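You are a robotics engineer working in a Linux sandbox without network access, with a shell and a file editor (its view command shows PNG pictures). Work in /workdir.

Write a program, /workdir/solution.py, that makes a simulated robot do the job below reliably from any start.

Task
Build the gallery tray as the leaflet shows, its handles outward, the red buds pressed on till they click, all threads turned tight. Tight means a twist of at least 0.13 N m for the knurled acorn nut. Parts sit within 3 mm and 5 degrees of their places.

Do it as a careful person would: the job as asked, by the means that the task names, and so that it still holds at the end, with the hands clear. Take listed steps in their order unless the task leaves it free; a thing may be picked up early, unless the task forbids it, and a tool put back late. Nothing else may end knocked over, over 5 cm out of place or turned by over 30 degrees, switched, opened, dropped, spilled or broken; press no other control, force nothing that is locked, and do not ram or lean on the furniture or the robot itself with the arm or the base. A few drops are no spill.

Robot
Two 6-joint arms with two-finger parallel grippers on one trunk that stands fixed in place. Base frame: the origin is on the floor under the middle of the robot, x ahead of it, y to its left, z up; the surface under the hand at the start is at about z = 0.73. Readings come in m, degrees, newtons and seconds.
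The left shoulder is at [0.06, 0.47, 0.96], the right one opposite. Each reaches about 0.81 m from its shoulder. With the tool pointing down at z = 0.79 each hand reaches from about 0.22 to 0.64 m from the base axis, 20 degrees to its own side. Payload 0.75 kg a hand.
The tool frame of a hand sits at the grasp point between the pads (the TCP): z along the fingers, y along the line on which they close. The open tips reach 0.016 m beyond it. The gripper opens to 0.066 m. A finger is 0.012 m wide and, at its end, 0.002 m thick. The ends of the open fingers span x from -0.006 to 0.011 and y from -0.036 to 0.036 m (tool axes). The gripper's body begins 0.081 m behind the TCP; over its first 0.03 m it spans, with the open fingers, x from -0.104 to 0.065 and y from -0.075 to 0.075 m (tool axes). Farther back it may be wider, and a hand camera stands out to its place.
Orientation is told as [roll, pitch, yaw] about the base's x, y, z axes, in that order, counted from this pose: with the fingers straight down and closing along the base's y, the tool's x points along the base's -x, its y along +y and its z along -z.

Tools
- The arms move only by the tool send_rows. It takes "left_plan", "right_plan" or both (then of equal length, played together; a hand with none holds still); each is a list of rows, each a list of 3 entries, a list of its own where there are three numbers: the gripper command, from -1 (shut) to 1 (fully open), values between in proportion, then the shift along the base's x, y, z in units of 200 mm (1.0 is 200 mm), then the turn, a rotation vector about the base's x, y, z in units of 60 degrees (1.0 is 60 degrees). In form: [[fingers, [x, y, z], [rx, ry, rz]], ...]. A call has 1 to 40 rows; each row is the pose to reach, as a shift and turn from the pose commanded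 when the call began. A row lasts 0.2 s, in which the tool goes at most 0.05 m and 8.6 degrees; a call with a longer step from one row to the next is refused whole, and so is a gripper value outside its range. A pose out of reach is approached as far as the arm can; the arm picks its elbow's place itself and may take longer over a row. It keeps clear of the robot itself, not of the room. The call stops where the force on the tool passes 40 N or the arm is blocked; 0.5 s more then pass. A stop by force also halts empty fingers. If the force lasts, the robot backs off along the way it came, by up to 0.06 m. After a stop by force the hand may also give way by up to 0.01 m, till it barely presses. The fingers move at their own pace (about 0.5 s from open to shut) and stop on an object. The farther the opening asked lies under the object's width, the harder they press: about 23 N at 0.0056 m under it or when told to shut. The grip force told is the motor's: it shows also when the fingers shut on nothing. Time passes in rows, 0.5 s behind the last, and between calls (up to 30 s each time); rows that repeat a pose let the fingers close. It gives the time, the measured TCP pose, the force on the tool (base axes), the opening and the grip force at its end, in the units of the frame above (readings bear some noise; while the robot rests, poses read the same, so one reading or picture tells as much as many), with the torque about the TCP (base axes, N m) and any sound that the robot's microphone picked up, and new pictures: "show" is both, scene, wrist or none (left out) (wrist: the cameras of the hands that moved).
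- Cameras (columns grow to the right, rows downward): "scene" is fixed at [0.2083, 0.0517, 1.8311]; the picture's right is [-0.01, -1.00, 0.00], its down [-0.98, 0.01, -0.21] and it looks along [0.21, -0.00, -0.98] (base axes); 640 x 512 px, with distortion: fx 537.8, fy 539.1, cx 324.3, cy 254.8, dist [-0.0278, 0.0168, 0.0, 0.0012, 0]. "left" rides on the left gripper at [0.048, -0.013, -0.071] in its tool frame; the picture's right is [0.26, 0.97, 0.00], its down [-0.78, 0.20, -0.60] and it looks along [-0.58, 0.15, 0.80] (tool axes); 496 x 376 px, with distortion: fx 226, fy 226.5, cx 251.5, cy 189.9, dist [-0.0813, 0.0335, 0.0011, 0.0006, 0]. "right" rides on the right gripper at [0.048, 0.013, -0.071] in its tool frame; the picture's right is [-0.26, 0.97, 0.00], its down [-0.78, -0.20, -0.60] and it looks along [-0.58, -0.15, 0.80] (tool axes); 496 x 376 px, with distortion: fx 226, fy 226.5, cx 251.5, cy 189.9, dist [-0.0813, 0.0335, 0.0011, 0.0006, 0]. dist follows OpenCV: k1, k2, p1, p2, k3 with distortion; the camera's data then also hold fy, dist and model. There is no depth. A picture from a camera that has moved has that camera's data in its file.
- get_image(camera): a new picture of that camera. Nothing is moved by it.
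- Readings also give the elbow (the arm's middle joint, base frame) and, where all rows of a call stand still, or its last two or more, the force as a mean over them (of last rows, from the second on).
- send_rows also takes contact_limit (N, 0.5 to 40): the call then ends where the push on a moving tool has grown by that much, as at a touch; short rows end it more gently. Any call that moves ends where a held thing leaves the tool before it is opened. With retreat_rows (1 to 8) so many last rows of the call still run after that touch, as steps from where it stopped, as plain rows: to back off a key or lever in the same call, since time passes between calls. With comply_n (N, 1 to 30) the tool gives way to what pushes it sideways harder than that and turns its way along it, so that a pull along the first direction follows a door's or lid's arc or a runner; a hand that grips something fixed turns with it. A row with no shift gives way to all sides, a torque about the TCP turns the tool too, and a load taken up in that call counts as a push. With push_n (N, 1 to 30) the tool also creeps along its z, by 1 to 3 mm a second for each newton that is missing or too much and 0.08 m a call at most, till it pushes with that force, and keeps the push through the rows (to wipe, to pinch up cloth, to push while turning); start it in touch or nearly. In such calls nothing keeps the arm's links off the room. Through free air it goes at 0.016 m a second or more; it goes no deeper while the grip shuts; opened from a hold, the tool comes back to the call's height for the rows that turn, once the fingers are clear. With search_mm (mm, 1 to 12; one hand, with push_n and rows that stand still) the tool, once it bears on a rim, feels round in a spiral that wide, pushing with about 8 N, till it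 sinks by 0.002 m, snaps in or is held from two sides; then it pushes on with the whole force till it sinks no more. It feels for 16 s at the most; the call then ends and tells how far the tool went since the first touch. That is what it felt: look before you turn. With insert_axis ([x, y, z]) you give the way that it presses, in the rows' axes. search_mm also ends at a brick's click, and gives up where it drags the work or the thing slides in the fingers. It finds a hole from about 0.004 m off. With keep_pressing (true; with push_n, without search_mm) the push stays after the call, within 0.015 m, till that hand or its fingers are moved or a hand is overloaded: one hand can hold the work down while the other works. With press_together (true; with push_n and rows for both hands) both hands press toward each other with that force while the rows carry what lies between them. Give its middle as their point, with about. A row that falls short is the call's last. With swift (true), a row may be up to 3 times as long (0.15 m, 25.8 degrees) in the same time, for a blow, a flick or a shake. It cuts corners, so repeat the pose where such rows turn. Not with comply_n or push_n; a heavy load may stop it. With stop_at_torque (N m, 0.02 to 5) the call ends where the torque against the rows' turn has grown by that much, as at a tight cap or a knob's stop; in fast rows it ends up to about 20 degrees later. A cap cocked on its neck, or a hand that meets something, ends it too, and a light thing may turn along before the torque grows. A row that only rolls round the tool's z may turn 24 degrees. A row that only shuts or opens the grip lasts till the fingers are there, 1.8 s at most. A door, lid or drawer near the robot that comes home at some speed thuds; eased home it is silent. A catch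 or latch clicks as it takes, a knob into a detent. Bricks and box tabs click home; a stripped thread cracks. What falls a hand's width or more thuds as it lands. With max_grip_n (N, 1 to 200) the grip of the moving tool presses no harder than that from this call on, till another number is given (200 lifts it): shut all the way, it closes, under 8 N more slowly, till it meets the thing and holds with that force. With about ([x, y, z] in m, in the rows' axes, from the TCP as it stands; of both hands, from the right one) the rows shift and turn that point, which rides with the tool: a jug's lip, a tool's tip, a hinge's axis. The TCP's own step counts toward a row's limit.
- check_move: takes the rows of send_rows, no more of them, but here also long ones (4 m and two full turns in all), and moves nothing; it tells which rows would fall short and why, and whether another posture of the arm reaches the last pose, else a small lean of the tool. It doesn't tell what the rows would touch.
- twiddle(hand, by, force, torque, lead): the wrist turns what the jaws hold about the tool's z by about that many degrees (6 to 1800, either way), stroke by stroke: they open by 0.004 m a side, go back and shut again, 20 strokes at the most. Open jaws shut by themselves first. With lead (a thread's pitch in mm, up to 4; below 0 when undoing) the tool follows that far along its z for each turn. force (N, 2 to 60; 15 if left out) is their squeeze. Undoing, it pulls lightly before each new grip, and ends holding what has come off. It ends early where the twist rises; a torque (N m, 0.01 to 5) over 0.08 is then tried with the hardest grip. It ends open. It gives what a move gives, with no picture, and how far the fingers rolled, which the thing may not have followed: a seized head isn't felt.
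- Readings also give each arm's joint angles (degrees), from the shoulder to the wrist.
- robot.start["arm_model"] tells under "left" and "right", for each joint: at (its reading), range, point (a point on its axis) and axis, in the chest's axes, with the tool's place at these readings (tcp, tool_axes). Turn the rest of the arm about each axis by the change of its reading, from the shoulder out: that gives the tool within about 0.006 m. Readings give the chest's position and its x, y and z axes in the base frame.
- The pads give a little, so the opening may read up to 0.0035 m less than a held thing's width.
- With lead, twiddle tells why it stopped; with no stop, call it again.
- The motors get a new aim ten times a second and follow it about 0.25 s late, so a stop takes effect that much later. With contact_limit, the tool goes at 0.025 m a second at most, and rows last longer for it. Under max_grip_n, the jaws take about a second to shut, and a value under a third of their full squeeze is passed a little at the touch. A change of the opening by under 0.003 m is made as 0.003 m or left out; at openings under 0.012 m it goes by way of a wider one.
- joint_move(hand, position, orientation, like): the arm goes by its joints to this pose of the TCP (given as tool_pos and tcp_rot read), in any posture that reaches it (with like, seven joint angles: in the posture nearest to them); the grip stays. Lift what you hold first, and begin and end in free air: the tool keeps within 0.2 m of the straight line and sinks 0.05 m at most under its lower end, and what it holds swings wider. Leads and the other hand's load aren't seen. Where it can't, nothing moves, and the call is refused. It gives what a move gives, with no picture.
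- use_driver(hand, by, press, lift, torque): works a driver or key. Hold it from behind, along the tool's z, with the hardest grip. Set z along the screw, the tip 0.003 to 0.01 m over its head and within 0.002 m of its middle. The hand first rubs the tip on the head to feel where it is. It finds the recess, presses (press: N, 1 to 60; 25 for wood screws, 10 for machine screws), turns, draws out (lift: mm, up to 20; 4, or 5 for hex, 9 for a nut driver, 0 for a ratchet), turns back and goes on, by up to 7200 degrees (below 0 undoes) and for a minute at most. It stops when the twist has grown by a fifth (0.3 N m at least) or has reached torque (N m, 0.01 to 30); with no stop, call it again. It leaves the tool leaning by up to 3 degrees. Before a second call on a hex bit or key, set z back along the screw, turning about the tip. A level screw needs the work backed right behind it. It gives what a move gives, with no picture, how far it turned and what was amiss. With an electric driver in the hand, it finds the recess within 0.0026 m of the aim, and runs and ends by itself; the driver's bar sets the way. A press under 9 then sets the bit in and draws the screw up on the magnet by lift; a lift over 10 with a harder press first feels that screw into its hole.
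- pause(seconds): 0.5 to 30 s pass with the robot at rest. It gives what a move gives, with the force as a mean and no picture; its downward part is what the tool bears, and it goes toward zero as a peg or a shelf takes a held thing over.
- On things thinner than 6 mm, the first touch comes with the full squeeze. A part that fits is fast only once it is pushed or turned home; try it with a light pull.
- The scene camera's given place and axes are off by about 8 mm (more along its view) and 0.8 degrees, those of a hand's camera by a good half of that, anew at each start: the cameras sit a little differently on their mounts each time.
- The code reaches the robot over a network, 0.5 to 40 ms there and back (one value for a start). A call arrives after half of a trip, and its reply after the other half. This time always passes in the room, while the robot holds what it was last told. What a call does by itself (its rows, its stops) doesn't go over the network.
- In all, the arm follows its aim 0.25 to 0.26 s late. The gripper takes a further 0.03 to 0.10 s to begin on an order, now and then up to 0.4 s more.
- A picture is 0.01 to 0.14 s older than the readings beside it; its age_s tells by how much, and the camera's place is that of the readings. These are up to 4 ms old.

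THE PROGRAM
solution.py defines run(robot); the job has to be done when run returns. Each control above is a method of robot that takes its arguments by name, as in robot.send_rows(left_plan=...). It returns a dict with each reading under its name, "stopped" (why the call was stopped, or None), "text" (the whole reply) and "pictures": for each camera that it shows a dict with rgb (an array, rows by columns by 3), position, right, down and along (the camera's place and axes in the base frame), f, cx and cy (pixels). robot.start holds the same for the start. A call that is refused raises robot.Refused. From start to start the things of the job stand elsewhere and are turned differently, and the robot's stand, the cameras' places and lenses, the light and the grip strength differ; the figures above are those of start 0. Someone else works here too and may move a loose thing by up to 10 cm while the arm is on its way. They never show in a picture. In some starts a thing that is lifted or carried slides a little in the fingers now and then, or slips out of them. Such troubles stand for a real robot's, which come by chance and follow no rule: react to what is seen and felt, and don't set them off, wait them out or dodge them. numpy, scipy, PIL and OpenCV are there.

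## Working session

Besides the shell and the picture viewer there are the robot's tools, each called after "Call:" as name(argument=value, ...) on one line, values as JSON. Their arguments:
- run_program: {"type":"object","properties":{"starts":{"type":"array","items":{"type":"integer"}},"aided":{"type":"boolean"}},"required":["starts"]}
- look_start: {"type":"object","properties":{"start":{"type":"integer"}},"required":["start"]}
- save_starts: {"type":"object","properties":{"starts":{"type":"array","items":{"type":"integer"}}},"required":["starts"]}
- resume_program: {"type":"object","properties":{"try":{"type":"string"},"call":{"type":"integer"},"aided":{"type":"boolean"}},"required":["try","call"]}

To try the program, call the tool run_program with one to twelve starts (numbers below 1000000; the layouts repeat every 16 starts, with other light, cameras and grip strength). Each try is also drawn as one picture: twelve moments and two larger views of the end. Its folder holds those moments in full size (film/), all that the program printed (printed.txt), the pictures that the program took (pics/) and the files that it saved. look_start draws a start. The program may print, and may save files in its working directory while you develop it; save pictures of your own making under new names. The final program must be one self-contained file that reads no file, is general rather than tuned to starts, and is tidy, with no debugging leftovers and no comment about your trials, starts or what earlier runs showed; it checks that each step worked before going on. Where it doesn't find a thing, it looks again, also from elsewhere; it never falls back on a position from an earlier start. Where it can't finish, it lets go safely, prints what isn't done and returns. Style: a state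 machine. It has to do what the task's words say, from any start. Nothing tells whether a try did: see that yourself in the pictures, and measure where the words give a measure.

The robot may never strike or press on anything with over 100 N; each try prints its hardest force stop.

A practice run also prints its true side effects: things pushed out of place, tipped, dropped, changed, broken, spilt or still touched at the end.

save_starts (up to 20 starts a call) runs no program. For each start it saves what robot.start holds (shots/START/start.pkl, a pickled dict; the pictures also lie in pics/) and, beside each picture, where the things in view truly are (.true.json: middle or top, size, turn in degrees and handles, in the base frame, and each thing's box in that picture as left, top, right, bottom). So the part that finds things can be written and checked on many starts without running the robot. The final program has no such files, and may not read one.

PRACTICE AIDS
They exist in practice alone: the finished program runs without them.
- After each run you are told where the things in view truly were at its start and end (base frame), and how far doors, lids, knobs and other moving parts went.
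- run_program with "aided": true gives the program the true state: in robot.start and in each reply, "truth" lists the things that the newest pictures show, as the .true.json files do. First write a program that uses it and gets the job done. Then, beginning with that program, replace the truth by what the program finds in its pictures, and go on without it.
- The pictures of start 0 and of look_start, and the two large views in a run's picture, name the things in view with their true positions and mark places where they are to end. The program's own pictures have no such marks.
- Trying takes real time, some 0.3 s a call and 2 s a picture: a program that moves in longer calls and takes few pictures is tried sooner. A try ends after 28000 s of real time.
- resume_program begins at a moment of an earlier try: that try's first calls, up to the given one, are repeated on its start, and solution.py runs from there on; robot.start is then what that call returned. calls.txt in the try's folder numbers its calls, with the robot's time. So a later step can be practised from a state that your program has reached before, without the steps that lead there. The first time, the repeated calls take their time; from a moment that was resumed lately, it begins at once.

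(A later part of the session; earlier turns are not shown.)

```bash
cd /workdir; cat src/h_job.py; cat x1.py; cat x1run.py; cat stub.py
```

```text
# ---------------------------------------------------------------- the job

NUT_OPENING = 26 * MM
# The point of the tool that is set on the nut's axis, at the height of its seat.
NUT_HOLD = np.array([1, 0, 23.2]) * MM
PITCH, THREAD = 1 * MM, 6 * MM
FREE_TURN = 2090 * DEG
# Twists (N m) as the wrist reads them, which is with about 0.075 of its own friction.
FIRM, TIGHT, AMPLY_TIGHT = .18, .225, .27


class Job:
    """The state machine. Each state does one piece of work, checks it and names the next state."""

    STEPS = ('baluster', 'rail', 'handle', 'nut', 'rosette', 'bud')
    PATIENCE = {'survey': 3, 'make_room': 30, 'plate': 10, 'draw': 20, 'baluster': 50, 'rail': 16, 'handle': 26,
                'nut': 50, 'rosette': 26, 'bud': 30, 'check': 4}

    def __init__(self, robot):
        self.worker, self.seats, self.state, self.visits = Worker(robot), tray_seats(), 'survey', Counter()
        self.world, self.planner, self.hand = self.worker.world, self.worker.planner, self.worker.left

    def run(self):
        try:
            while self.state != 'done':
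                self.step()
        except Stuck as reason:
            print(f'Giving up: {reason}.')
        finally:
            self.finish()

    def step(self):
        self.visits[self.state] += 1
        self.worker.subject = None
        if self.visits[self.state] > self.PATIENCE[self.state]:
            raise Stuck(f'the step "{self.state}" does not work out')
        try:
            if self.state != 'survey':
                self.account_for_large_parts()
            self.state = self.assemble(self.state) if self.state in self.STEPS else getattr(self, self.state)()
        except (Setback, ValueError) as setback:
            print(f'Setback in step "{self.state}": {setback}.')
            self.worker.blame()
            self.recover()

    def account_for_large_parts(self):
        if not self.world.known('frame'):
            self.relocate()
        for kind in ('plate', 'rail'):
            if not self.world.known(kind):
                self.worker.find(kind)

    def relocate(self):
        """Finds the frame again. What was meanwhile taken for loose parts round about it may be its own."""
        frame = self.worker.find('frame')[0]
        for thing in self.world.loose(*MIDDLE):
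            if (abs((thing.middle - frame.p) @ frame.R)[:2] < (.18, .14)).all():
                self.world.forget(thing)
        self.worker.inspect(frame.p, 2)
        self.state = 'draw' if self.seats[0].done else self.state

    def needs_drawing(self):
        return not self.planner.workable(self.worker.frame) and self.seats[0].part.failures < 4

    def recover(self):
        for _ in range(3):
            try:
                return self.worker.free_hands()
            except (Setback, ValueError) as setback:
                print(f'Setback while freeing the hands: {setback}.')

    def finish(self):
        if self.state != 'done':
            self.recover()
        for hand in self.world.hands:
            try:
                self.worker.park(hand)
            except Setback as setback:
                print(f'The {hand.side} hand could not be parked: {setback}.')
        missing = Counter(seat.kind for seat in self.seats if not seat.done)
        print('Not done: ' + ', '.join(f'{count} x {kind}' for kind, count in missing.items()) if missing else
              'The tray is built.')

    def open_seats(self, kind):
        return [seat for seat in self.seats if seat.kind == kind and not seat.done]

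    def vacant_seats(self, kind):
        return [seat for seat in self.seats if seat.kind == kind and not seat.part]

    def survey(self):
        self.worker.survey()
        self.worker.search(lambda: all(len(self.world.known(kind)) >= count for kind, count in COUNT.items()),
                           self.world.mat.p)
        for rail in self.world.known('rail'):
            self.planner.kept_free['battens'] = rail.cloud()
        return 'make_room'

    def cleared(self, purpose, outline):
        """Whether nothing lies within an outline that is to be kept free; else one thing is taken out of it."""
        self.planner.kept_free[purpose] = outline
        blockers = [thing for thing in self.planner.blockers(outline) if thing.failures < 3]
        if blockers:
            kind = blockers[0].kind
            self.worker.transfer([thing for thing in blockers if thing.kind == kind], self.planner.handy(kind))
            self.worker.subject.failures += self.worker.subject in self.planner.blockers(outline)
        return not blockers

    def make_room(self):
        """Sets the frame where it can take the plate, and clears the way on from there."""
        frame = self.worker.frame
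        R, p = self.planner.staging_place(frame)
        place = (R, p) if self.planner.stud_span(R, p) < STUD_REACH else self.planner.building_place((R, p))
        self.planner.kept_free['rail'] = self.planner.relay_place(place)
        if not self.cleared('way', self.planner.way((R, p), place)):
            return 'make_room'
        if self.planner.takes_plate(frame):
            return 'plate'
        haul = self.planner.haul(self.hand, frame.p)
        if haul.any() and not self.cleared('way', np.r_[frame.cloud(), frame.cloud() + 1.3 * haul]):
            return 'make_room'
        self.worker.transfer([frame], lambda axes, middles: 25 * np.linalg.norm(middles - p, axis=1)
                             + 4 * abs(axes[:, 0] @ R[:, 1]))
        self.worker.inspect(frame.p, 1)
        return 'make_room'

    def plate(self):
        if not self.planner.takes_plate(self.worker.frame):
            return 'make_room'
        self.mount_large('plate')
        return 'draw' if self.seats[0].done else 'plate'

    def draw(self):
        """Draws frame and plate to where the left hand reaches every stud from straight above."""
        frame = self.worker.frame
        if not self.needs_drawing():
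            self.planner.kept_free['way'] = self.planner.way(frame.pose())
            return self.STEPS[0]
        place = self.planner.building_place(frame.pose())
        if self.cleared('way', self.planner.way(frame.pose(), place)):
            self.worker.drag(self.seats[0].part, *place)
        return 'draw'

    def assemble(self, kind):
        for seat in self.seats:
            if seat.unchecked and seat.part:
                self.confirm(seat, self.worker.look_at(seat.part, 0))
        if not self.open_seats(kind):
            return (*self.STEPS, 'check')[self.STEPS.index(kind) + 1]
        if self.needs_drawing():
            return 'draw'
        seat = min(self.open_seats(kind), key=lambda s: s.failures - 1.5 * bool(s.part))
        if seat.part:
            (self.tighten if kind == 'nut' else self.press_on_top)(seat)
        else:
            (self.mount_small if kind in RADIUS else self.mount_large)(kind)
        return kind

    def ready_part(self, kind):
        """A part that the left hand can take and mount, and its goals; if there is none, one is moved nearer."""
        def goals(_):
            return self.planner.seat_goals(self.worker.frame, self.vacant_seats(kind))

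        parts = self.worker.find(kind)
        plans = [(self.planner.best_pick(t, [self.hand], self.planner.grips(t, True), goals(t)), t) for t in parts]
        cost, part = min(((plan[0] + t.failures if plan else np.inf, t) for plan, t in plans), key=lambda e: e[0])
        if cost < 2.2 + .3 * self.visits[kind] / COUNT[kind] or kind == 'plate' and cost < np.inf:
            return part, goals
        if kind != 'rail' or self.cleared('rail', self.planner.relay_place(self.worker.frame.pose())):
            self.worker.transfer(parts, self.planner.handy(kind))
            self.worker.subject.failures, self.worker.subject.spurned = 0, []
        return None, None

    def note_seated(self, kind):
        for thing in self.world.loose(kind):
            for seat in self.open_seats(kind):
                if self.worker.seated(thing, seat):
                    self.worker.attach(thing, seat)
                    self.planner.kept_free.pop(kind, None)
                    return True
        return False

    def mount_large(self, kind):
        worker = self.worker
        worker.find(kind)
        if self.note_seated(kind):
            return
        part, goals = self.ready_part(kind)
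        if not part:
            return
        worker.pick(part, [self.hand], True, goals)
        fitting = worker.mount(self.open_seats(kind))
        fitting.push_home()
        self.hand.caught = False
        worker.let_go(self.hand, 6 * MM, .06)
        fitting.look()
        if not self.note_seated(kind):
            worker.inspect(part.p - .03 * UP, 2)
            if not self.note_seated(kind):
                raise Setback(f'the {kind} is not down on its seat')

    def look_on_seats(self, kind):
        """Whether a small part that is missing turns out to be on one of its seats."""
        for seat in self.vacant_seats(kind):
            self.worker.attach(self.world.add(kind, *self.worker.frame.pose(), doubt(0, 0, 0, 0)), seat)
            seat.part.loosen(doubt(0, 3 * (not seat.fast), 0, 0))
            try:
                fit = self.worker.look_at(seat.part, self.visits[kind])
            except Setback:
                fit = None
            if fit and fit.size > 12 and fit.share > .6:
                seat.turned = FREE_TURN
                return True
            self.vacate(seat)
        return False

    def vacate(self, seat):
        self.world.forget(seat.part)
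        seat.part, seat.fast, seat.empty_grips = None, seat.kind not in ('nut', 'bud'), 0

    def mount_small(self, kind):
        if not self.world.loose(kind) and self.look_on_seats(kind):
            return
        part, goals = self.ready_part(kind)
        if not part:
            return
        hand, worker = self.hand, self.worker
        worker.pick(part, [hand], True, goals)
        hand.clicks = 0
        fitting = worker.mount(self.vacant_seats(kind))
        seat, part = fitting.seat, hand.held
        try:
            if kind == 'nut':
                seat.turned, seat.firm_strokes = hand.joints[5] + STROKE, 0
                hand.roll(seat.turned)
            elif kind == 'bud':
                seat.fast = self.press_till_click((14, 20))
            else:
                fitting.push_home()
            hand.relax()
        finally:
            hand.held, hand.caught, seat.unchecked = None, False, True
            worker.attach(part, seat)
        if kind == 'nut':
            part.own_p = part.own_p + (THREAD - PITCH) * UP
            self.tighten(seat)
        else:
            self.leave(seat)

    def press_till_click(self, depths):
        for depth in depths:
            if not self.hand.clicks:
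                self.hand.press(depth * MM)
        return self.hand.clicks > 0

    def confirm(self, seat, fit):
        """Opens a seat again if its part is missed, and neither this fit nor one from three more sides shows it."""
        missed = False
        for count in range(4):
            if count:
                fit = self.worker.look_at(seat.part, count)
            if fit and fit.size > 8 and fit.present > .2:
                break
            missed = missed or bool(fit and fit.size > 12)
        else:
            if missed:
                self.vacate(seat)
                raise Setback(f'the {seat.kind} is not on its stud')
        seat.unchecked = False

    def leave(self, seat):
        """Lets go of a small part on its seat and checks from above that it is there."""
        self.worker.let_go(self.hand, 7 * MM, max(seat.top - seat.p[2], HEIGHT[seat.kind]) + .015)
        self.confirm(seat, self.worker.look(self.hand).get(seat.part))

    def regrip(self, seat):
        """Turns the open fingers back, above the handle's loop, and shuts them on the nut."""
        hand, worker = self.hand, self.worker

        def pose():
            R, p = worker.frame.R @ DOWN, worker.frame.p + worker.frame.R @ seat.p
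            R = R @ rot_z(hand.solve(R, p)[5] - STROKE)
            return R, p - R @ NUT_HOLD, p

        R, p, base = pose()
        hand.work_fingers(NUT_OPENING)
        if norm(hand.p - p) < .012:
            hand.go((hand.R, np.r_[p[:2], p[2] + 9 * MM], .006))
        else:
            worker.use(hand)
            worker.travel(hand, R @ rot_z(20 * DEG), p + .022 * UP)
        hand.roll(hand.joints[5] - STROKE)
        seat.part.loosen(doubt(0, .7, 0, 0))
        worker.frame.loosen(doubt(.6, 0, 0, .3))
        worker.look(hand)
        R, p, base = pose()
        hand.settle(R, p + 8 * MM * UP, 3 * MM, 2)
        hand.line_up(NUT_HOLD[None], base[None], .6 * MM)
        hand.sink(p[2], firmly=True)
        if hand.p[2] > p[2] + 3 * MM:
            raise Setback('the fingers do not get down beside the nut')
        hand.work_fingers(None)

    def tighten(self, seat):
        """Turns a nut that is on its thread: in whole strokes while it must run free, then by steps till tight."""
        hand, nut = self.hand, seat.part
        for _ in range(12):
            self.regrip(seat)
            seat.empty_grips = (seat.empty_grips + 1) * (hand.opening < 14 * MM)
            if seat.empty_grips:
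                break
            start, turned = hand.joints[5], seat.turned
            seat.turned = max(turned, FREE_TURN)
            if turned < FREE_TURN - 15 * DEG:
                hand.roll(min(start + STROKE, FREE_TURN - turned))
            peak, firm_steps = hand.twist, 0
            while hand.joints[5] > 5 * DEG - STROKE and peak < AMPLY_TIGHT and firm_steps < 3:
                firm_steps += peak > FIRM
                hand.roll(min((12 if hand.twist < FIRM - .03 else 5) * DEG, hand.joints[5] + STROKE), 6 * DEG)
                peak = max(peak, hand.twist)
            seat.turned = turned + start - hand.joints[5]
            nut.own_p = np.r_[nut.own_p[:2], seat.p[2] + max(THREAD - PITCH * seat.turned / (2 * np.pi), 0)]
            seat.firm_strokes += firm_steps == 3
            seat.fast = peak > AMPLY_TIGHT or firm_steps == 3 and peak > TIGHT or seat.firm_strokes > 2
            if seat.fast:
                break
        self.leave(seat)
        if seat.empty_grips > 1:
            self.vacate(seat)
            raise Setback('the fingers find no nut on the stud')

    def press_on_top(self, seat):
        """Presses a bud that stands on its stud with the shut fingers till it clicks."""
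        hand, frame = self.hand, self.worker.frame
        goals = self.planner.seat_goals(frame, [seat])
        own_p = TIP + UP * (HEIGHT['bud'] + 3 * MM)
        _, R, p, _ = self.planner.best_goal(hand, DOWN, own_p, 0, goals, hand.joints, Obstacles([]))
        if R is None:
            raise Setback('the bud is out of reach')
        self.worker.use(hand)
        hand.set_grip(None)
        self.worker.travel(hand, R, p + 5 * MM * UP)
        hand.line_up(TIP[None], (p + R @ TIP)[None], .6 * MM)
        hand.clicks, seat.failures = 0, seat.failures + 1
        hand.sink(p[2] - 6 * MM)
        seat.fast = self.press_till_click((14, 22, 30))
        hand.go((R, p + 6 * MM * UP, .008))
        hand.set_grip(.03)
        self.leave(seat)

    def check(self):
        """Looks at the parts that hold the tray together once more."""
        for seat in self.seats:
            if seat.kind in ('nut', 'bud') and seat.part:
                self.confirm(seat, self.worker.look_at(seat.part, 0))
        return 'done' if all(seat.done for seat in self.seats) else 'nut'


def run(robot):
    Job(robot).run()
"""experiment: plate holds with different leans"""
from dev import *
import dev
def experiment(job,variants):
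    w=job.worker;h=w.left;P=w.planner;PX=dev.PX
    for lean,carry,two in variants:
      try:
        t=w.find('plate')[0]
        def grips(t):
            R,p=t.pose()
            s=-np.sign(R[0,1])
            for side in (1,-1):
                at=p+R@np.array([0,91.5*s,8.])*MM;closing=side*R[:,1]
                tool=turn(unit(np.cross(UP,at-p))*lean*DEG)@pointing(closing,0,-R[:,2])
                yield Grip(0,tool,at-tool@(TIP-UP*5.4*MM),at,closing,14*MM,4.2*MM)
        wf=Hand.work_fingers
        def shut(self,width):
            if width is None and two:
                wf(self,two*MM);self.sink(self.p[2]-2*MM)
            wf(self,width)
        Hand.work_fingers=shut
        try: t,h,g=w.grasp(t,[h],grips,lambda t:None)
        finally: Hand.work_fingers=wf
        R,p=h.pose();op0=h.opening;pad=g.pad;start=(R,p)
        h.change_load(True)
        rel=turn(unit(np.cross(UP,pad-t.p))*(carry-lean)*DEG);R2,p2=rel@R,pad+rel@(p-pad)
        out=[]
        def note():
            r=PX.get_image(camera='left');u=[u for u in r['truth'] if 'plate' in u['name']]
            out.append('op%.1f t%.1f z%.0f'%(h.opening*1e3,u[0]['tilt'],u[0]['centre'][2]*1e3) if u else 'op%.1f'%(h.opening*1e3))
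        note()
        try:
            h.go((R2,p2+.05*UP,.006));note()
            for k in range(2):
                h.go((R2,p2+.1*UP,.01));h.go((R2,p2+[0,-.06,.1],.02));h.go((R2,p2+.05*UP,.013));note()
            h.go((R2,p2+.01*UP,.006),touching=True);h.go((R,p-.006*UP,.003),touching=True)
        except Setback as e: out.append('LOST '+str(e)[:20])
        print('lean',lean,'carry',carry,'two',two,'F',PX.last['left_finger_force'],' | '.join(out))
        h.work_fingers(.016);h.change_load(False);h.go((R,np.r_[h.p[:2],.86],.012))
        w.world.forget(t)
      except Setback as e: print('setback',lean,e)
import sys;sys.path.insert(0,'/workdir')
import json,dev,x1
def run(robot):
    cfg=json.load(open('/workdir/cfg.json'))
    def go(self): x1.experiment(self,cfg['variants'])
    dev.Job.run=go
    dev.run(robot,cfg)
import sys; sys.path.insert(0,'/workdir')
from dev import run
```

```bash
cd /workdir; cat src/f_plan.py
```

```text
# ---------------------------------------------------------------- planning

Grip = namedtuple('Grip', 'cost R p pad closing width hold entry', defaults=[np.zeros(3)])
TIP = np.array([4.2, 0, 16.2]) * MM
# Large parts: where they are pinched (mm), along which own axis, how wide they are there and the fingers open (mm).
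PINCHES = {
    'frame': [((0, 72 * s, 32), 1, 5.2, 22) for s in (1, -1)],
    'plate': [((0, 91.5 * s, 7.6), 1, 2.1, 14) for s in (1, -1)] + [((131.5 * s, 0, 8.5), 0, 2.1, 16) for s in (1, -1)],
    'rail': [((0, 71.8 * s, 1), 1, 14.6, 26) for s in (1, -1)] + [((114.6 * s, 0, 1), 0, 20.4, 32) for s in (1, -1)],
    'handle': [((0, 0, 1.5), 0, 19.2, 25.5)] + [((0, 42 * s, 1.5), 0, 19.2, 28) for s in (1, -1)],
    'handle upside down': [((0, y, 6.5), 0, 19.2, 30) for y in (0, 42, -42)],
    'handle on edge': [((0, y, 4), 2, 8, 18) for y in (0, 42, -42)],
}
# Heavy parts: the least and the most (degrees) by which they droop from the pinch, as the grip is strong or weak.
DROOP = {'frame': (4, 9), 'plate': (9, 23), 'rail': (0, 2)}
# How far the tool leans outward to pinch them, the best first. Leaning, it gets a longer lever on the plate's low rim.
LEANS = {'frame': (0, 8, 16), 'plate': (10, 18, 0), 'rail': (0, 8, 16)}
# Small parts: the height on their axis that meets this point of the pads (tool axes, mm), to move or to mount them.
MOVING_HOLD = {'baluster': (15, (4.5, 0, 11)), 'nut': (9, (4.5, 0, 11)), 'rosette': (4, (4.2, 0, 13)),
               'bud': (8, (4.5, 0, 11))}
MOUNTING_HOLD = {'baluster': (20, (3, 0, 11)), 'nut': (7, (.5, 0, 11)), 'rosette': (4, (4, 0, 13.3)),
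                 'bud': (7, (3, 0, 11))}
# Rolls at which a handle may be let go, with their costs: it then stands, leans on its loop or lies on edge.
RELEASE_ROLLS = {0: 0, 8: .3, -20: .4, -40: .8, 41: 3.5, 85: 4, 115: 4.5, -90: 7}
SKEWS = (0, 22, -22, 44, -44)
RIGHTS_ITSELF = {'baluster': 18, 'nut': 28, 'rosette': 28, 'bud': 24}
# The cost of putting a thing down in the tray's way, on the rail's battens or where the rail is to be handed on.
KEEPING_FREE = {'way': 7, 'battens': 9, 'rail': 2}
# The room wanted by fingers on the plate over the frame, where a stud ends in the finger's hollow back.
ASTRIDE = -12 * MM
STROKE = 164 * DEG
STUD_REACH = .576
LIFTING_REACH = .615
BODY_FACE = np.array([(x, y, -80) for x in (-100, -60, -20, 20, 60) for y in (-70, -25, 25, 70)]
                     + [(65, y, -59) for y in (-25, 25)]) * MM
MAP_CORNER, MAP_STEP, MAP_SHAPE = np.array([0, -.9]), 3 * MM, (340, 620)


def gripper_gap(points, opening):
    """How far points (tool axes) stay from the fingers and from the gripper's body and camera."""
    if not len(points):
        return 1.
    x, y, z = points.T / MM
    back, out = 16.2 - z, abs(y) - opening / 2 / MM
    fingers = np.max([-back, back - 100, .94 * (-.7 - .364 * back - x), .98 * (x - 9.1 - .19 * back), -out,
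                      .92 * (out - 2.05 - .433 * back)], 0)
    body = np.max([z + 81, -104 - x, x - 65, abs(y) - 75], 0)
    camera = np.max([z + 60, abs(x - 50) - 22, abs(y) - 36], 0)
    return min(fingers.min(), body.min() - 4, camera.min() - 4) * MM


def gripper_corners(opening):
    """Eight corners of the fingers, then those of the body and the camera, in the tool's axes."""
    half = opening / 2 / MM
    return np.array([(x, side * y, z) for x, y, z in (
        (-.7, half + 1, 16.2), (9.1, half + 1, 16.2), (-4, half + 6, 7), (11, half + 6, 7), (68, 75, -77),
        (-107, 75, -77), (75, 36, -56)) for side in (1, -1)]) * MM


def pointing(closing, pitch, down=-UP):
    """The tool's axes with the fingers closing along a direction and pitched about it."""
    z = turn(closing * pitch) @ down
    return np.c_[np.cross(closing, z), closing, z]


def upright(thing):
    return tilt_of(thing.R) < 9 * DEG or thing.kind in ('baluster', 'rosette') and tilt_of(thing.R) > 171 * DEG


def room_for(thing):
    """How far from the tray a part has to lie for the fingers to get at it."""
    return (19 if thing.kind == 'handle' else 6) * MM


def drooped(R, p, pad, degrees):
    """A part's pose after it has drooped from the point where it is pinched."""
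    sag = turn(unit(np.cross(UP, p - pad)) * degrees * DEG)
    return sag @ R, pad + sag @ (p - pad)


def cells_of(points):
    cells = np.clip(((points[..., :2] - MAP_CORNER) / MAP_STEP).round().astype('i4'), 0, np.array(MAP_SHAPE) - 1)
    return cells[..., 0], cells[..., 1]


def hull_of(points):
    return cv2.convexHull(np.stack(cells_of(points)[::-1], 1).astype('i4'))


def gap_map(outlines):
    """A function that tells how far points stay, seen from above, from the hulls of these sets of points."""
    free = np.ones(MAP_SHAPE, 'u1')
    for points in outlines:
        cv2.fillConvexPoly(free, hull_of(points), 0)
    gaps = cv2.distanceTransform(free, cv2.DIST_L2, 5) * MAP_STEP
    return lambda points: gaps[cells_of(points)]


def footprint(kind, step=.02):
    """Points all over a large part's plan."""
    low, high = CLOUDS[kind].min(0), CLOUDS[kind].max(0)
    xs, ys = (np.linspace(low[k], high[k], int((high[k] - low[k]) / step) + 2) for k in (0, 1))
    return np.array([(x, y, 0) for x in xs for y in ys])


class Obstacles:
    """Points on the things that a hand has to keep clear of, and a map of their heights."""

    def __init__(self, clouds, margin=5):
        self.points = np.concatenate(clouds + [np.zeros((0, 3))])
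        heights = np.full(MAP_SHAPE, MAT_TOP)
        np.maximum.at(heights, cells_of(self.points), self.points[:, 2])
        self.heights = cv2.dilate(heights, np.ones((2 * margin + 1,) * 2))

    def under_body(self, Rs, ps):
        """For tool poses, how far the gripper's body stays above everything."""
        points = (BODY_FACE @ Rs.transpose(0, 2, 1)) + ps[:, None]
        return (points[..., 2] - self.heights[cells_of(points)]).min(1)


class Planner:
    """Chooses grips, places and viewpoints that are in reach and clear of everything known."""

    def __init__(self, world, builder):
        self.world, self.builder = world, builder
        self.kept_free = {}

    def mat_axes(self):
        """The mat's axes with x to the robot's right and y away from it."""
        R = rot_z(heading(self.world.mat.R[:, 0]))
        return R if R[0, 1] > 0 else rot_z(np.pi) @ R

    def mat_grid(self, half_length, half_width, step):
        xs, ys = (np.linspace(-half, half, int(2 * half / step) + 1) for half in (half_length, half_width))
        return np.array([(x, y, 0) for x in xs for y in ys]) @ self.mat_axes().T + [*self.world.mat.p[:2], MAT_TOP]

    def span(self, p):
        """The level distance of points from the building arm's shoulder."""
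        return np.linalg.norm((p - self.builder.shoulder)[..., :2], axis=-1)

    def haul(self, hand, p):
        """The shift toward its shoulder after which an arm has the strength to lift the frame from p."""
        way = (hand.shoulder - p) * [1, 1, 0]
        return unit(way) * max(norm(way) - LIFTING_REACH, 0)

    def obstacles(self, without=None):
        return Obstacles([t.cloud() for t in self.world.known() if t is not without])

    def neighbours(self, thing):
        """The light parts that lie so near a thing that they may be in the fingers' way."""
        gap_at = gap_map([thing.cloud()])
        return [t for t in self.world.loose(*MIDDLE) if t is not thing and gap_at(t.cloud()).min() < .022]

    def way_out(self, hand):
        """The shortest level shift after which the held part can be lifted without catching under a large one."""
        (R, p), cloud = hand.pose(), hand.held.cloud()
        large = Obstacles([t.cloud() for t in self.world.known(*LARGE) if t is not hand.held], 2)
        near = large.points[np.linalg.norm(large.points - p, axis=1) < .12]
        least = min(gripper_gap((near - p) @ R, hand.opening), 0) - 1 * MM
        for length, angle in product(range(0, 45, 4), range(0, 360, 30)):
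            shift = length * MM * level(angle * DEG)
            if ((large.heights[cells_of(cloud + shift)] < np.maximum(cloud[:, 2], MAT_TOP) + 8 * MM).all()
                    and gripper_gap((near - p - shift) @ R, hand.opening) > least):
                return shift
        return np.zeros(3)

    def way_in(self, hand):
        """Places of the tool by which a light part gets from near the table's edge over the mat while still low."""
        (R, p), inward, obstacles = hand.pose(), self.mat_axes()[:, 1], self.obstacles(hand.held)
        length = min(.08 - BOARD[1] - (hand.held.middle - self.world.mat.p) @ inward, .1)
        load = np.r_[hand.held.cloud(), p + np.r_[gripper_corners(hand.opening), BODY_FACE] @ R.T]
        for part, lift in product((1, .6), (.02, .045)) if length > .02 else ():
            shifts = lift * UP + np.outer(np.linspace(0, part * length, 10), inward)
            swept, end = load + shifts[:, None], p + shifts[-1]
            if ((swept[..., 2] > obstacles.heights[cells_of(swept)] + 3 * MM).all() and hand.effort(R, end) < .3
                    and self.crowding(R, end, hand.opening, obstacles.points) < .2):
                return [p + shifts[0], end]
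        return []

    def crowding(self, R, p, width, points, wanted=6 * MM):
        """The cost of a tool pose for what it comes close to; infinite where it collides."""
        corners = gripper_corners(width) @ R.T + p
        above = corners[:, 2] - (MAT_TOP if wanted == ASTRIDE else self.world.floor_at(corners, 1.5 * MM))
        gap = gripper_gap((points[(abs(points - p) < .17).all(1)] - p) @ R, width)
        if above[8:].min() < 0 or above[:8].min() < -2 * MM or gap < min(wanted - 4 * MM, -3 * MM):
            return np.inf
        x, y, z = ((np.r_[corners, [p - .27 * R[:, 2]]] - self.world.mat.p) @ self.mat_axes()).T
        outside = max((y - BOARD[1] - .04 - .4 * z).max(), 2.4 * (abs(x).max() - BOARD[0] - .115), 0)
        return (.6 * max(wanted - gap, 0) / (6 * MM) + 2 * (gap < wanted - 5 * MM) + 50 * outside
                + .3 * max(1 - above[8:].min() / .015, 0))

    def off_the_floor(self, grip):
        """The grip, raised a little if the fingertips need that."""
        corners = gripper_corners(grip.width)[:8] @ grip.R.T + grip.p
        lift = np.clip((self.world.floor_at(corners, 1.5 * MM) + .7 * MM - corners[:, 2]).max(), 0, 3 * MM)
        return grip._replace(cost=grip.cost + 100 * lift, p=grip.p + lift * UP)

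    def with_entry(self, grip, points):
        """The grip with the level step that the fingers need to come down beside what hangs over the part."""
        points = points[(np.linalg.norm((points - grip.pad)[:, :2], axis=1) < .06) & (points[:, 2] > grip.pad[2] + .01)]
        back, best = -grip.R[:, 2] * [1, 1, 0], grip._replace(cost=np.inf)
        for length in (0, .008, .016, .024, .032) if norm(back) > .2 else (0,):
            entry = length * back / max(norm(back), .2)
            gap = min(gripper_gap((points - grip.p - shift) @ grip.R, opening) for opening in (grip.width, grip.hold)
                      for shift in [0] + [entry + rise * UP for rise in (.01, .02, .03, .04, .05)])
            cost = grip.cost + 20 * length + 800 * max(-gap, 0)
            if gap > -5 * MM and cost < best.cost:
                best = grip._replace(cost=cost, entry=entry)
            if gap > 0:
                break
        return best

    def small_grips(self, thing, mounting):
        """Grips across a small part's axis. One that lies may also be taken end to end or, at need, askew, so that
        the fingers turn it as they shut."""
        height, pad = (MOUNTING_HOLD if mounting else MOVING_HOLD)[thing.kind]
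        across, length = 2 * RADIUS[thing.kind], HEIGHT[thing.kind]
        axis = UP if upright(thing) else thing.R[:, 2]
        at, along = thing.middle + axis * (height * MM - length / 2), level(heading(axis))
        slants = (0,) if mounting else (0, 14, -14, 26, -26, 36, -36, 45, -45)

        def grip(cost, R, at, hold, spare, edge, skew=0):
            tool, width = rot_z(skew * DEG) @ R, hold + spare * MM
            if skew:
                width = np.ptp(thing.cloud() @ tool[:, 1]) + spare * MM
            p = at - tool @ (pad - np.array([edge, 0, 0])) * MM
            return Grip(cost + bool(skew) * (2 + abs(skew) / 30), tool, p, at, R[:, 1], width, hold)

        if upright(thing) or axis[2] < -.97 and not mounting:
            tools = [(pointing(level(yaw * DEG), pitch * DEG), (pitch / 80) ** 2, 0)
                     for yaw in range(0, 360, 15) for pitch in slants]
        elif mounting:
            return
        else:
            tools = [(turn(along * lean * DEG) @ pointing(side * np.cross(UP, along), pitch * DEG),
                      (pitch / 80) ** 2 + abs(lean) / 14, skew) for side in (1, -1) for pitch in range(-48, 49, 6)
                     for lean, skew in product((0, 16, -16), SKEWS) if not skew or pitch % 12 == 0]
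        margins = ((13, 0, 0), (7, 0, .4), (7, 3.5, .8))[:2 if mounting else 3]
        for (R, cost, skew), (spare, edge, dearer) in product(tools, margins):
            if not skew or edge:
                yield grip(cost + dearer, R, at, across, spare, edge, skew)
        if abs(axis[2]) < .65 and thing.kind != 'rosette':
            for side, pitch, skew in product((1, -1), slants, SKEWS):
                for spare, edge, dearer in ((10, 0, 1), (7, 3.5, 1.8))[bool(skew):]:
                    R = pointing(side * along, pitch * DEG)
                    end_to_end = grip(dearer + abs(pitch) / 60, R, thing.middle, length, spare, edge, skew)
                    yield end_to_end._replace(closing=side * axis)

    def large_grips(self, thing, pinches, leans=(0,)):
        R, p = thing.pose()
        pad = TIP - UP * 5 * MM * (thing.kind in ('frame', 'plate'))
        pitches = (0, 8, -8, 16, -16, 24, -24, 32, -32)[:5 if thing.kind == 'plate' else 9]
        for (place, axis, hold, width), side, pitch, lean in product(pinches, (1, -1), pitches, leans):
            at, closing, down = p + R @ place * MM, side * R[:, axis], R[:, 0 if axis == 2 else 2]
            tool = turn(unit(np.cross(UP, at - p)) * lean * DEG) @ pointing(closing, pitch * DEG,
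                                                                            -down * np.sign(down[2]))
            cost = (pitch / (12 if thing.kind == 'plate' else 28)) ** 2 + .3 * leans.index(lean)
            cost += 1.8 * (thing.kind == 'handle' and place[1] != 0 or thing.kind == 'rail' and axis == 0)
            lift = UP * 4.9 * MM * abs(np.sin(pitch * DEG))
            yield Grip(cost, tool, at + lift - tool @ pad, at, closing, width * MM, (hold + lean / 8) * MM)

    def loop_grips(self, handle):
        """Grips on the apex of a handle's loop, which is round, so that the handle may lie at any roll."""
        R, p = handle.pose()
        at, across = p + R @ LOOP_APEX * MM, unit(np.cross(UP, R[:, 1]))
        depth = np.clip(at[2] - self.world.floor_at(at) - 1 * MM, 3.5 * MM, 8 * MM)
        for side, pitch, lean in product((1, -1), (0, 15, -15), (0, 12, -12, 24, -24)[:5 if depth > 7 * MM else 3]):
< truncated lines 270-318 >
...CLOUDS['handle'][:, 2] > 10 * MM) != by_loop]
                cost += 600 * max(2 * MM - gripper_gap((rest - grip.p) @ grip.R, grip.width), 0)
            if cost + least < best[0]:
                if goals:
                    sags = np.subtract(DROOP[thing.kind], LEANS[thing.kind][0]) if thing.kind in DROOP else [0]
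                    poses = [drooped(*thing.pose(), grip.pad, degrees) for degrees in sags]
                    cost += max(self.best_goal(hand, grip.R.T @ R, (p - grip.p) @ grip.R, grip.hold, goals, start,
                                               obstacles)[0] for R, p in poses)
                best = (cost, hand, grip) if cost < best[0] else best
        return best if best[0] < np.inf else None

    def best_goal(self, hand, own_R, own_p, hold, goals, start, obstacles):
        """The cheapest of the goals for a thing held like this: cost, the tool's pose and the goal's index."""
        Rs, ps, costs = goals.tool_poses(own_R, own_p)
        lowest = (Rs[:, 2] @ gripper_corners(hold)[8:].T).min(1) + ps[:, 2]
        costs, best = np.where(lowest > MAT_TOP, costs, np.inf), (np.inf, None, None, None)
        open_ = np.flatnonzero(costs < np.inf)
        costs[open_] += hand.effort(Rs[open_], ps[open_], start)
        open_ = np.flatnonzero(costs < np.inf)
        costs[open_] += hand.effort(Rs[open_], ps[open_] + goals.rise * UP) / 2
        costs[open_] += 150 * np.maximum(4 * MM - obstacles.under_body(Rs[open_], ps[open_]), 0)
        for index in np.argsort(costs)[:40]:
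            if costs[index] < best[0]:
                cost = costs[index] + self.crowding(Rs[index], ps[index], hold + goals.spare, obstacles.points,
                                                    goals.gap)
                best = (cost, Rs[index], ps[index], index) if cost < best[0] else best
        return best

    def free_places(self, thing, preference):
        """Goals for putting a thing down on the mat; preference(turn, middles) tells what each costs."""
        small, obstacles, room = thing.kind in RADIUS, self.obstacles(thing), room_for(thing)
        gap_at = gap_map([t.cloud() for t in self.world.known() if t is not thing])
        kept = [(KEEPING_FREE[name], gap_map([outline])) for name, outline in self.kept_free.items()
                if thing.kind not in ('frame', name)]
        middle = (CLOUDS[thing.kind].min(0) + CLOUDS[thing.kind].max(0)) / 2
        spots, Rs, ps, costs = self.mat_grid(*(BOARD - .018), .02), [], [], []
        for posture, posture_cost in self.postures(thing):
            for yaw in range(0, 360, 15):
                R = rot_z(yaw * DEG) @ posture
                origins = spots - (R @ middle) * [1, 1, 0] - UP * (CLOUDS[thing.kind] @ R[2]).min()
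                if small:
                    plan, width, inside = spots[:, None], .014, self.world.inside_mat(spots) - .012
                else:
                    plan, width = origins[:, None] + footprint(thing.kind) @ R.T, 0
                    feet = FEET['frame'] * .9 if thing.kind == 'rail' else FEET[thing.kind]
                    inside = self.world.inside_mat(origins[:, None] + feet @ R.T).min(1) - .006
                gap = gap_at(plan).min(1) - width
                cost = posture_cost + preference(R, spots) + 25 * np.maximum(.03 - gap, 0) + 20 * np.maximum(
                    .015 - inside, 0) + .3 * np.linalg.norm(spots - thing.p, axis=1)
                for weight, kept_gap_at in kept:
                    kept_gap = kept_gap_at(plan).min(1) - width
                    cost += weight * (kept_gap < room + 2 * MM) + 15 * np.maximum(room + .02 - kept_gap, 0)
                cost += small * 4 * np.maximum(.05 - BOARD[1] - (spots - self.world.mat.p) @ self.mat_axes()[:, 1], 0)
                if small and abs(R[2, 2]) < .3:
                    cost += self.righting_effort(R[:, 2], spots, obstacles)
                good = np.flatnonzero((gap > .007) & (inside > 0))
                ranks = np.unique((np.linspace(0, 1, 45 if small else 150) ** 2 * len(good)).astype(int))[:-1]
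                good = good[np.argsort(cost[good])[ranks]]
                Rs.append(np.broadcast_to(R, (len(good), 3, 3)))
                ps.append(origins[good])
                costs.append(cost[good])
        return Goals(*map(np.concatenate, (Rs, ps, costs)), spare=(6 if thing.kind == 'handle' else 10) * MM)

    def postures(self, thing):
        """The ways up in which a thing may be put down, with their costs; a small part may lean toward the hand."""
        if thing.kind == 'handle' and not upright(thing):
            return [(self.mat_axes() @ rot_y(roll * DEG), cost) for roll, cost in RELEASE_ROLLS.items()
                    if rot_y(roll * DEG)[2] @ thing.R[2] > -.2]
        if thing.kind not in RADIUS:
            return [(self.mat_axes(), 0.)]
        axis, approach = thing.R[:, 2], thing.parent.R[:, 2] if thing.parent else -UP
        postures = []
        for end in (axis, -axis) if thing.kind in ('baluster', 'rosette') else (axis,):
            righting = swing(end, UP)
            relief = turn_of(swing(righting @ approach, -UP))
            tilts = [tilt for tilt in np.linspace(0, RIGHTS_ITSELF[thing.kind], 4) if tilt * DEG <= norm(relief) < 2.8]
            postures += [(turn(unit(relief) * tilt * DEG) @ righting @ thing.R, tilt / 30) for tilt in tilts]
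        if thing.kind != 'rosette' and abs(axis @ approach) < .9:
            lying = swing(axis, level(heading(axis if abs(axis[2]) < .7 else -approach * axis[2])))
            postures.append((lying @ thing.R, 2.5))
        elif thing.kind != 'rosette' and axis[2] < -.9:
            postures += [(swing(axis, unit(level(yaw * DEG) - .9 * UP)) @ thing.R, 2.5) for yaw in range(0, 360, 45)]
        return postures

    def righting_effort(self, axis, spots, obstacles):
        """The cost of taking a part that lies at these spots from beyond its tip, so as to stand it up."""
        costs = []
        for side in (1, -1):
            R = pointing(side * unit(np.cross(UP, axis)), side * 40 * DEG)
            ps = spots + 9 * MM * UP - R @ TIP * .7
            room = obstacles.under_body(np.broadcast_to(R, (len(ps), 3, 3)), ps)
            costs.append(self.builder.effort(R, ps) + 150 * np.maximum(6 * MM - room, 0))
        return np.minimum(np.min(costs, 0), 3)

    def handy(self, kind):
        """The preference for places from which the building arm can go on with a part."""
        def preference(R, middles):
            if kind == 'rail':
                span = np.minimum(*(self.span(middles + side * .072 * R[:, 1]) for side in (1, -1)))
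            else:
                span = self.span(middles)
            return 8 * np.maximum(span - .5, 0) + 25 * np.maximum(span - .565, 0) + 5 * np.maximum(.33 - span, 0)

        return preference

    def seat_goals(self, frame, seats):
        """Goals for mounting a part on one of these seats. A nut's lets the wrist make a whole stroke."""
        Rs, ps, owners = [], [], []
        for seat in seats:
            p = frame.p + frame.R @ seat.p
            turns = [frame.R @ R for R in seat.turns]
            if seat.kind in RADIUS:
                turns = [frame.R @ rot_z(yaw * DEG) @ DOWN for yaw in range(0, 360, 15)]
            if seat.kind == 'nut':
                turns = [turns[0] @ rot_z(self.builder.solve(turns[0], p)[5] - STROKE + 8 * DEG)]
            Rs, ps, owners = Rs + turns, ps + [p] * len(turns), owners + [seat] * len(turns)
        goals = Goals(Rs, ps, [seat.failures for seat in owners], seat.top - seat.p[2] + .03, 6 * MM,
                      ASTRIDE if seat.kind == 'plate' else 1 * MM, seat.kind in RADIUS)
        goals.seats = owners
        return goals

    def plate_effort(self, R, p):
        """The cost of lowering the plate on to a frame with these axes at these places."""
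        costs = []
        for out in (R[:, 1], -R[:, 1]):
            for closing, pitch in product((out, -out), (0, 8, -8, 16, -16)):
                tools = [turn(np.cross(UP, out) * degrees * DEG) @ pointing(closing, pitch * DEG)
                         for degrees in DROOP['plate']]
                efforts = [sum(self.builder.effort(tool, p + out * .0915 + z * UP - tool @ TIP) for z in (.025, .115))
                           for tool in tools]
                costs.append(np.maximum(*efforts) + (pitch / 30) ** 2)
        return np.min(costs, 0)

    def stud_span(self, R, p):
        return self.span(p[..., None, :] + np.c_[STUDS, np.zeros(6)] * MM @ R.T).max(-1)

    def footing(self, R, p):
        return self.world.inside_mat(p[..., None, :] + FEET['frame'] @ R.T).min(-1)

    def takes_plate(self, frame):
        """Whether the frame stands on the bare mat, along it, where the plate can be lowered on to it."""
        R, p = frame.pose()
        rail_gap = gap_map([t.cloud() for t in self.world.loose('rail')])(p + footprint('plate') @ R.T).min()
        plate_gap = gap_map([t.cloud() for t in self.world.loose('plate') if t.p[2] < MAT_TOP + 5 * MM])(frame.cloud())
        return (self.footing(R, p) > 0 and abs(R[:, 0] @ self.mat_axes()[:, 0]) > .92 and tilt_of(R) < 3.5 * DEG
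                and self.plate_effort(R, p) < .55 and rail_gap > 4 * MM and plate_gap.min() > 0)

    def blockers(self, way):
        hull = hull_of(way)
        return [t for t in self.world.loose('handle', *RADIUS) if room_for(t) / MAP_STEP > -max(
            cv2.pointPolygonTest(hull, (float(y), float(x)), True) for (y, x), in hull_of(t.cloud()))]

    def way(self, *poses):
        """The outline that the plate, with the fingers at its ends, sweeps between these poses."""
        outline = np.array([(x * a, y * b, 0) for x, y in ((137, 97), (158, 15)) for a in (1, -1) for b in (1, -1)])
        return np.concatenate([p + outline * MM @ R.T for R, p in poses])

    def staging_place(self, frame):
        """Where the frame is to take the plate."""
        if self.takes_plate(frame):
            return frame.pose()
        R, spots = self.mat_axes(), self.mat_grid(*(BOARD - .02), .02)
        gap = gap_map([t.cloud() for t in self.world.loose('plate', 'rail')])(spots[:, None] + footprint('plate') @ R.T)
        costs = 2 * self.plate_effort(R, spots) + 3 * self.stud_span(R, spots) + 40 * np.maximum(.012 - gap.min(1), 0)
        costs[(self.footing(R, spots) < 8 * MM) | (gap.min(1) <= 0)] = np.inf
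        best = min(np.argsort(costs)[:40], key=lambda k: costs[k] + .35 * len(self.blockers(self.way((R, spots[k])))))
        return R, spots[best]

    def workable(self, frame):
        return self.stud_span(*frame.pose()) < STUD_REACH and self.footing(*frame.pose()) > 0

    def building_place(self, start):
        """Where the tray is to be built: on the mat, with every stud in easy reach, and little in the way there."""
        R, spots = self.mat_axes(), self.mat_grid(*(BOARD - .02), .01)
        spans = self.stud_span(R, spots)
        costs = (15 * np.maximum(spans - .535, 0) + 100 * np.maximum(spans - .562, 0)
                 + 6 * abs((spots - start[1]) @ R[:, 1]) + 60 * np.maximum(.022 - self.footing(R, spots), 0))
        best = min(np.argsort(costs)[:50],
                   key=lambda k: costs[k] + .3 * len(self.blockers(self.way(start, (R, spots[k])))))
        return R, spots[best]

    def relay_place(self, tray):
        """The outline of the place where the right hand is to lay the rail for the left one."""
        R, spots, plan = self.mat_axes(), self.mat_grid(*(BOARD - [.115, .075]), .015), footprint('rail')
        gap_at = gap_map([self.way(tray), self.kept_free.get('battens', tray[1][None])])
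        gap = gap_at(spots[:, None] + plan @ R.T).min(1)
        stretch = self.span((spots + .115 * R[:, 0]) * [1, -1, 1])
        costs = self.handy('rail')(R, spots) + 10 * np.maximum(stretch - .56, 0) + 60 * np.maximum(.025 - gap, 0)
        outlines = {k: spots[k] + plan * 1.1 @ R.T for k in np.argsort(costs)[:40]}
        return outlines[min(outlines, key=lambda k: costs[k] + .3 * len(self.blockers(outlines[k])))]

    def viewpoint(self, hand, target, distance, lowest, sight=-UP, keep_off=np.zeros((0, 3))):
        """A tool pose that shows the target clear of the fingers, as nearly along sight as may be; or None."""
        Rs = np.array([rot_z(yaw * DEG) @ rot_y(-pitch * DEG) @ DOWN for yaw in range(0, 360, 15)
                       for pitch in (-25, -12, 0, 12, 25, 38)])
        sights = Rs @ unit(np.array([-.25, .05 * -hand.sign, .96]))
        ps = target - sights * distance - Rs @ hand.camera.own_p
        ps[:, 2] = np.maximum(ps[:, 2], lowest - (Rs[:, 2] @ gripper_corners(WIDE_OPEN).T).min(1))
        costs = hand.effort(Rs, ps, hand.joints) + 1.2 * np.linalg.norm(sights - sight, axis=1)
        costs[abs((ps - self.world.mat.p) @ self.mat_axes()[:, 0]) > BOARD[0]] = np.inf
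        for index in np.argsort(costs)[:60]:
            R, p = Rs[index], ps[index]
            if costs[index] < np.inf and gripper_gap((keep_off - p) @ R, WIDE_OPEN) > .04 and self.crowding(
                    R, p, WIDE_OPEN, keep_off[:0]) < .5:
                return R, p
        return None


class Goals:
    """Poses at which a carried thing may end, with their costs. rise is how far above them it must get too,
    spare how much wider the fingers open there, gap the room that they should have."""

    def __init__(self, Rs, ps, costs, rise=.1, spare=10 * MM, gap=6 * MM, of_tool=False):
        self.Rs, self.ps, self.costs = np.array(Rs), np.array(ps), np.array(costs, float)
        self.rise, self.spare, self.gap, self.of_tool = rise, spare, gap, of_tool
        self.least = self.costs.min(initial=np.inf)

    def tool_poses(self, own_R, own_p):
        Rs = self.Rs if self.of_tool else self.Rs @ own_R.T
        return Rs, self.ps - Rs @ own_p, self.costs


class Seat:
    """The place of one part on the frame (its axes, mm), with the part's own holes and the studs' height there."""

    def __init__(self, kind, at, height, turns=(0,), holes=((0, 0),)):
        self.kind, self.p, self.turns = kind, np.array([*at, height]) * MM, [rot_z(a * DEG) for a in turns]
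        self.holes = np.c_[holes, np.zeros(len(holes))] * MM
        self.top = (75.6 if at in MIDDLE_STUDS else 78) * MM
        self.part, self.fast, self.failures = None, kind not in ('nut', 'bud'), 0
        self.unchecked, self.turned, self.firm_strokes, self.empty_grips = False, 0., 0, 0

    @property
    def done(self):
        return bool(self.part) and self.fast


def tray_seats():
    return ([Seat('plate', (0, 0), 22, (0, 180), STUDS)] + [Seat('baluster', at, 24.2) for at in STUDS]
            + [Seat('rail', (0, 0), 54, (0, 180), STUDS)]
            + [Seat('handle', (x, 0), 62, (yaw,), ((0, 45), (0, -45))) for x, yaw in ((112, 0), (-112, 180))]
            + [Seat('nut', at, 70) for at in CORNER_STUDS] + [Seat('rosette', at, 62) for at in MIDDLE_STUDS]
            + [Seat('bud', at, 70) for at in MIDDLE_STUDS])
```

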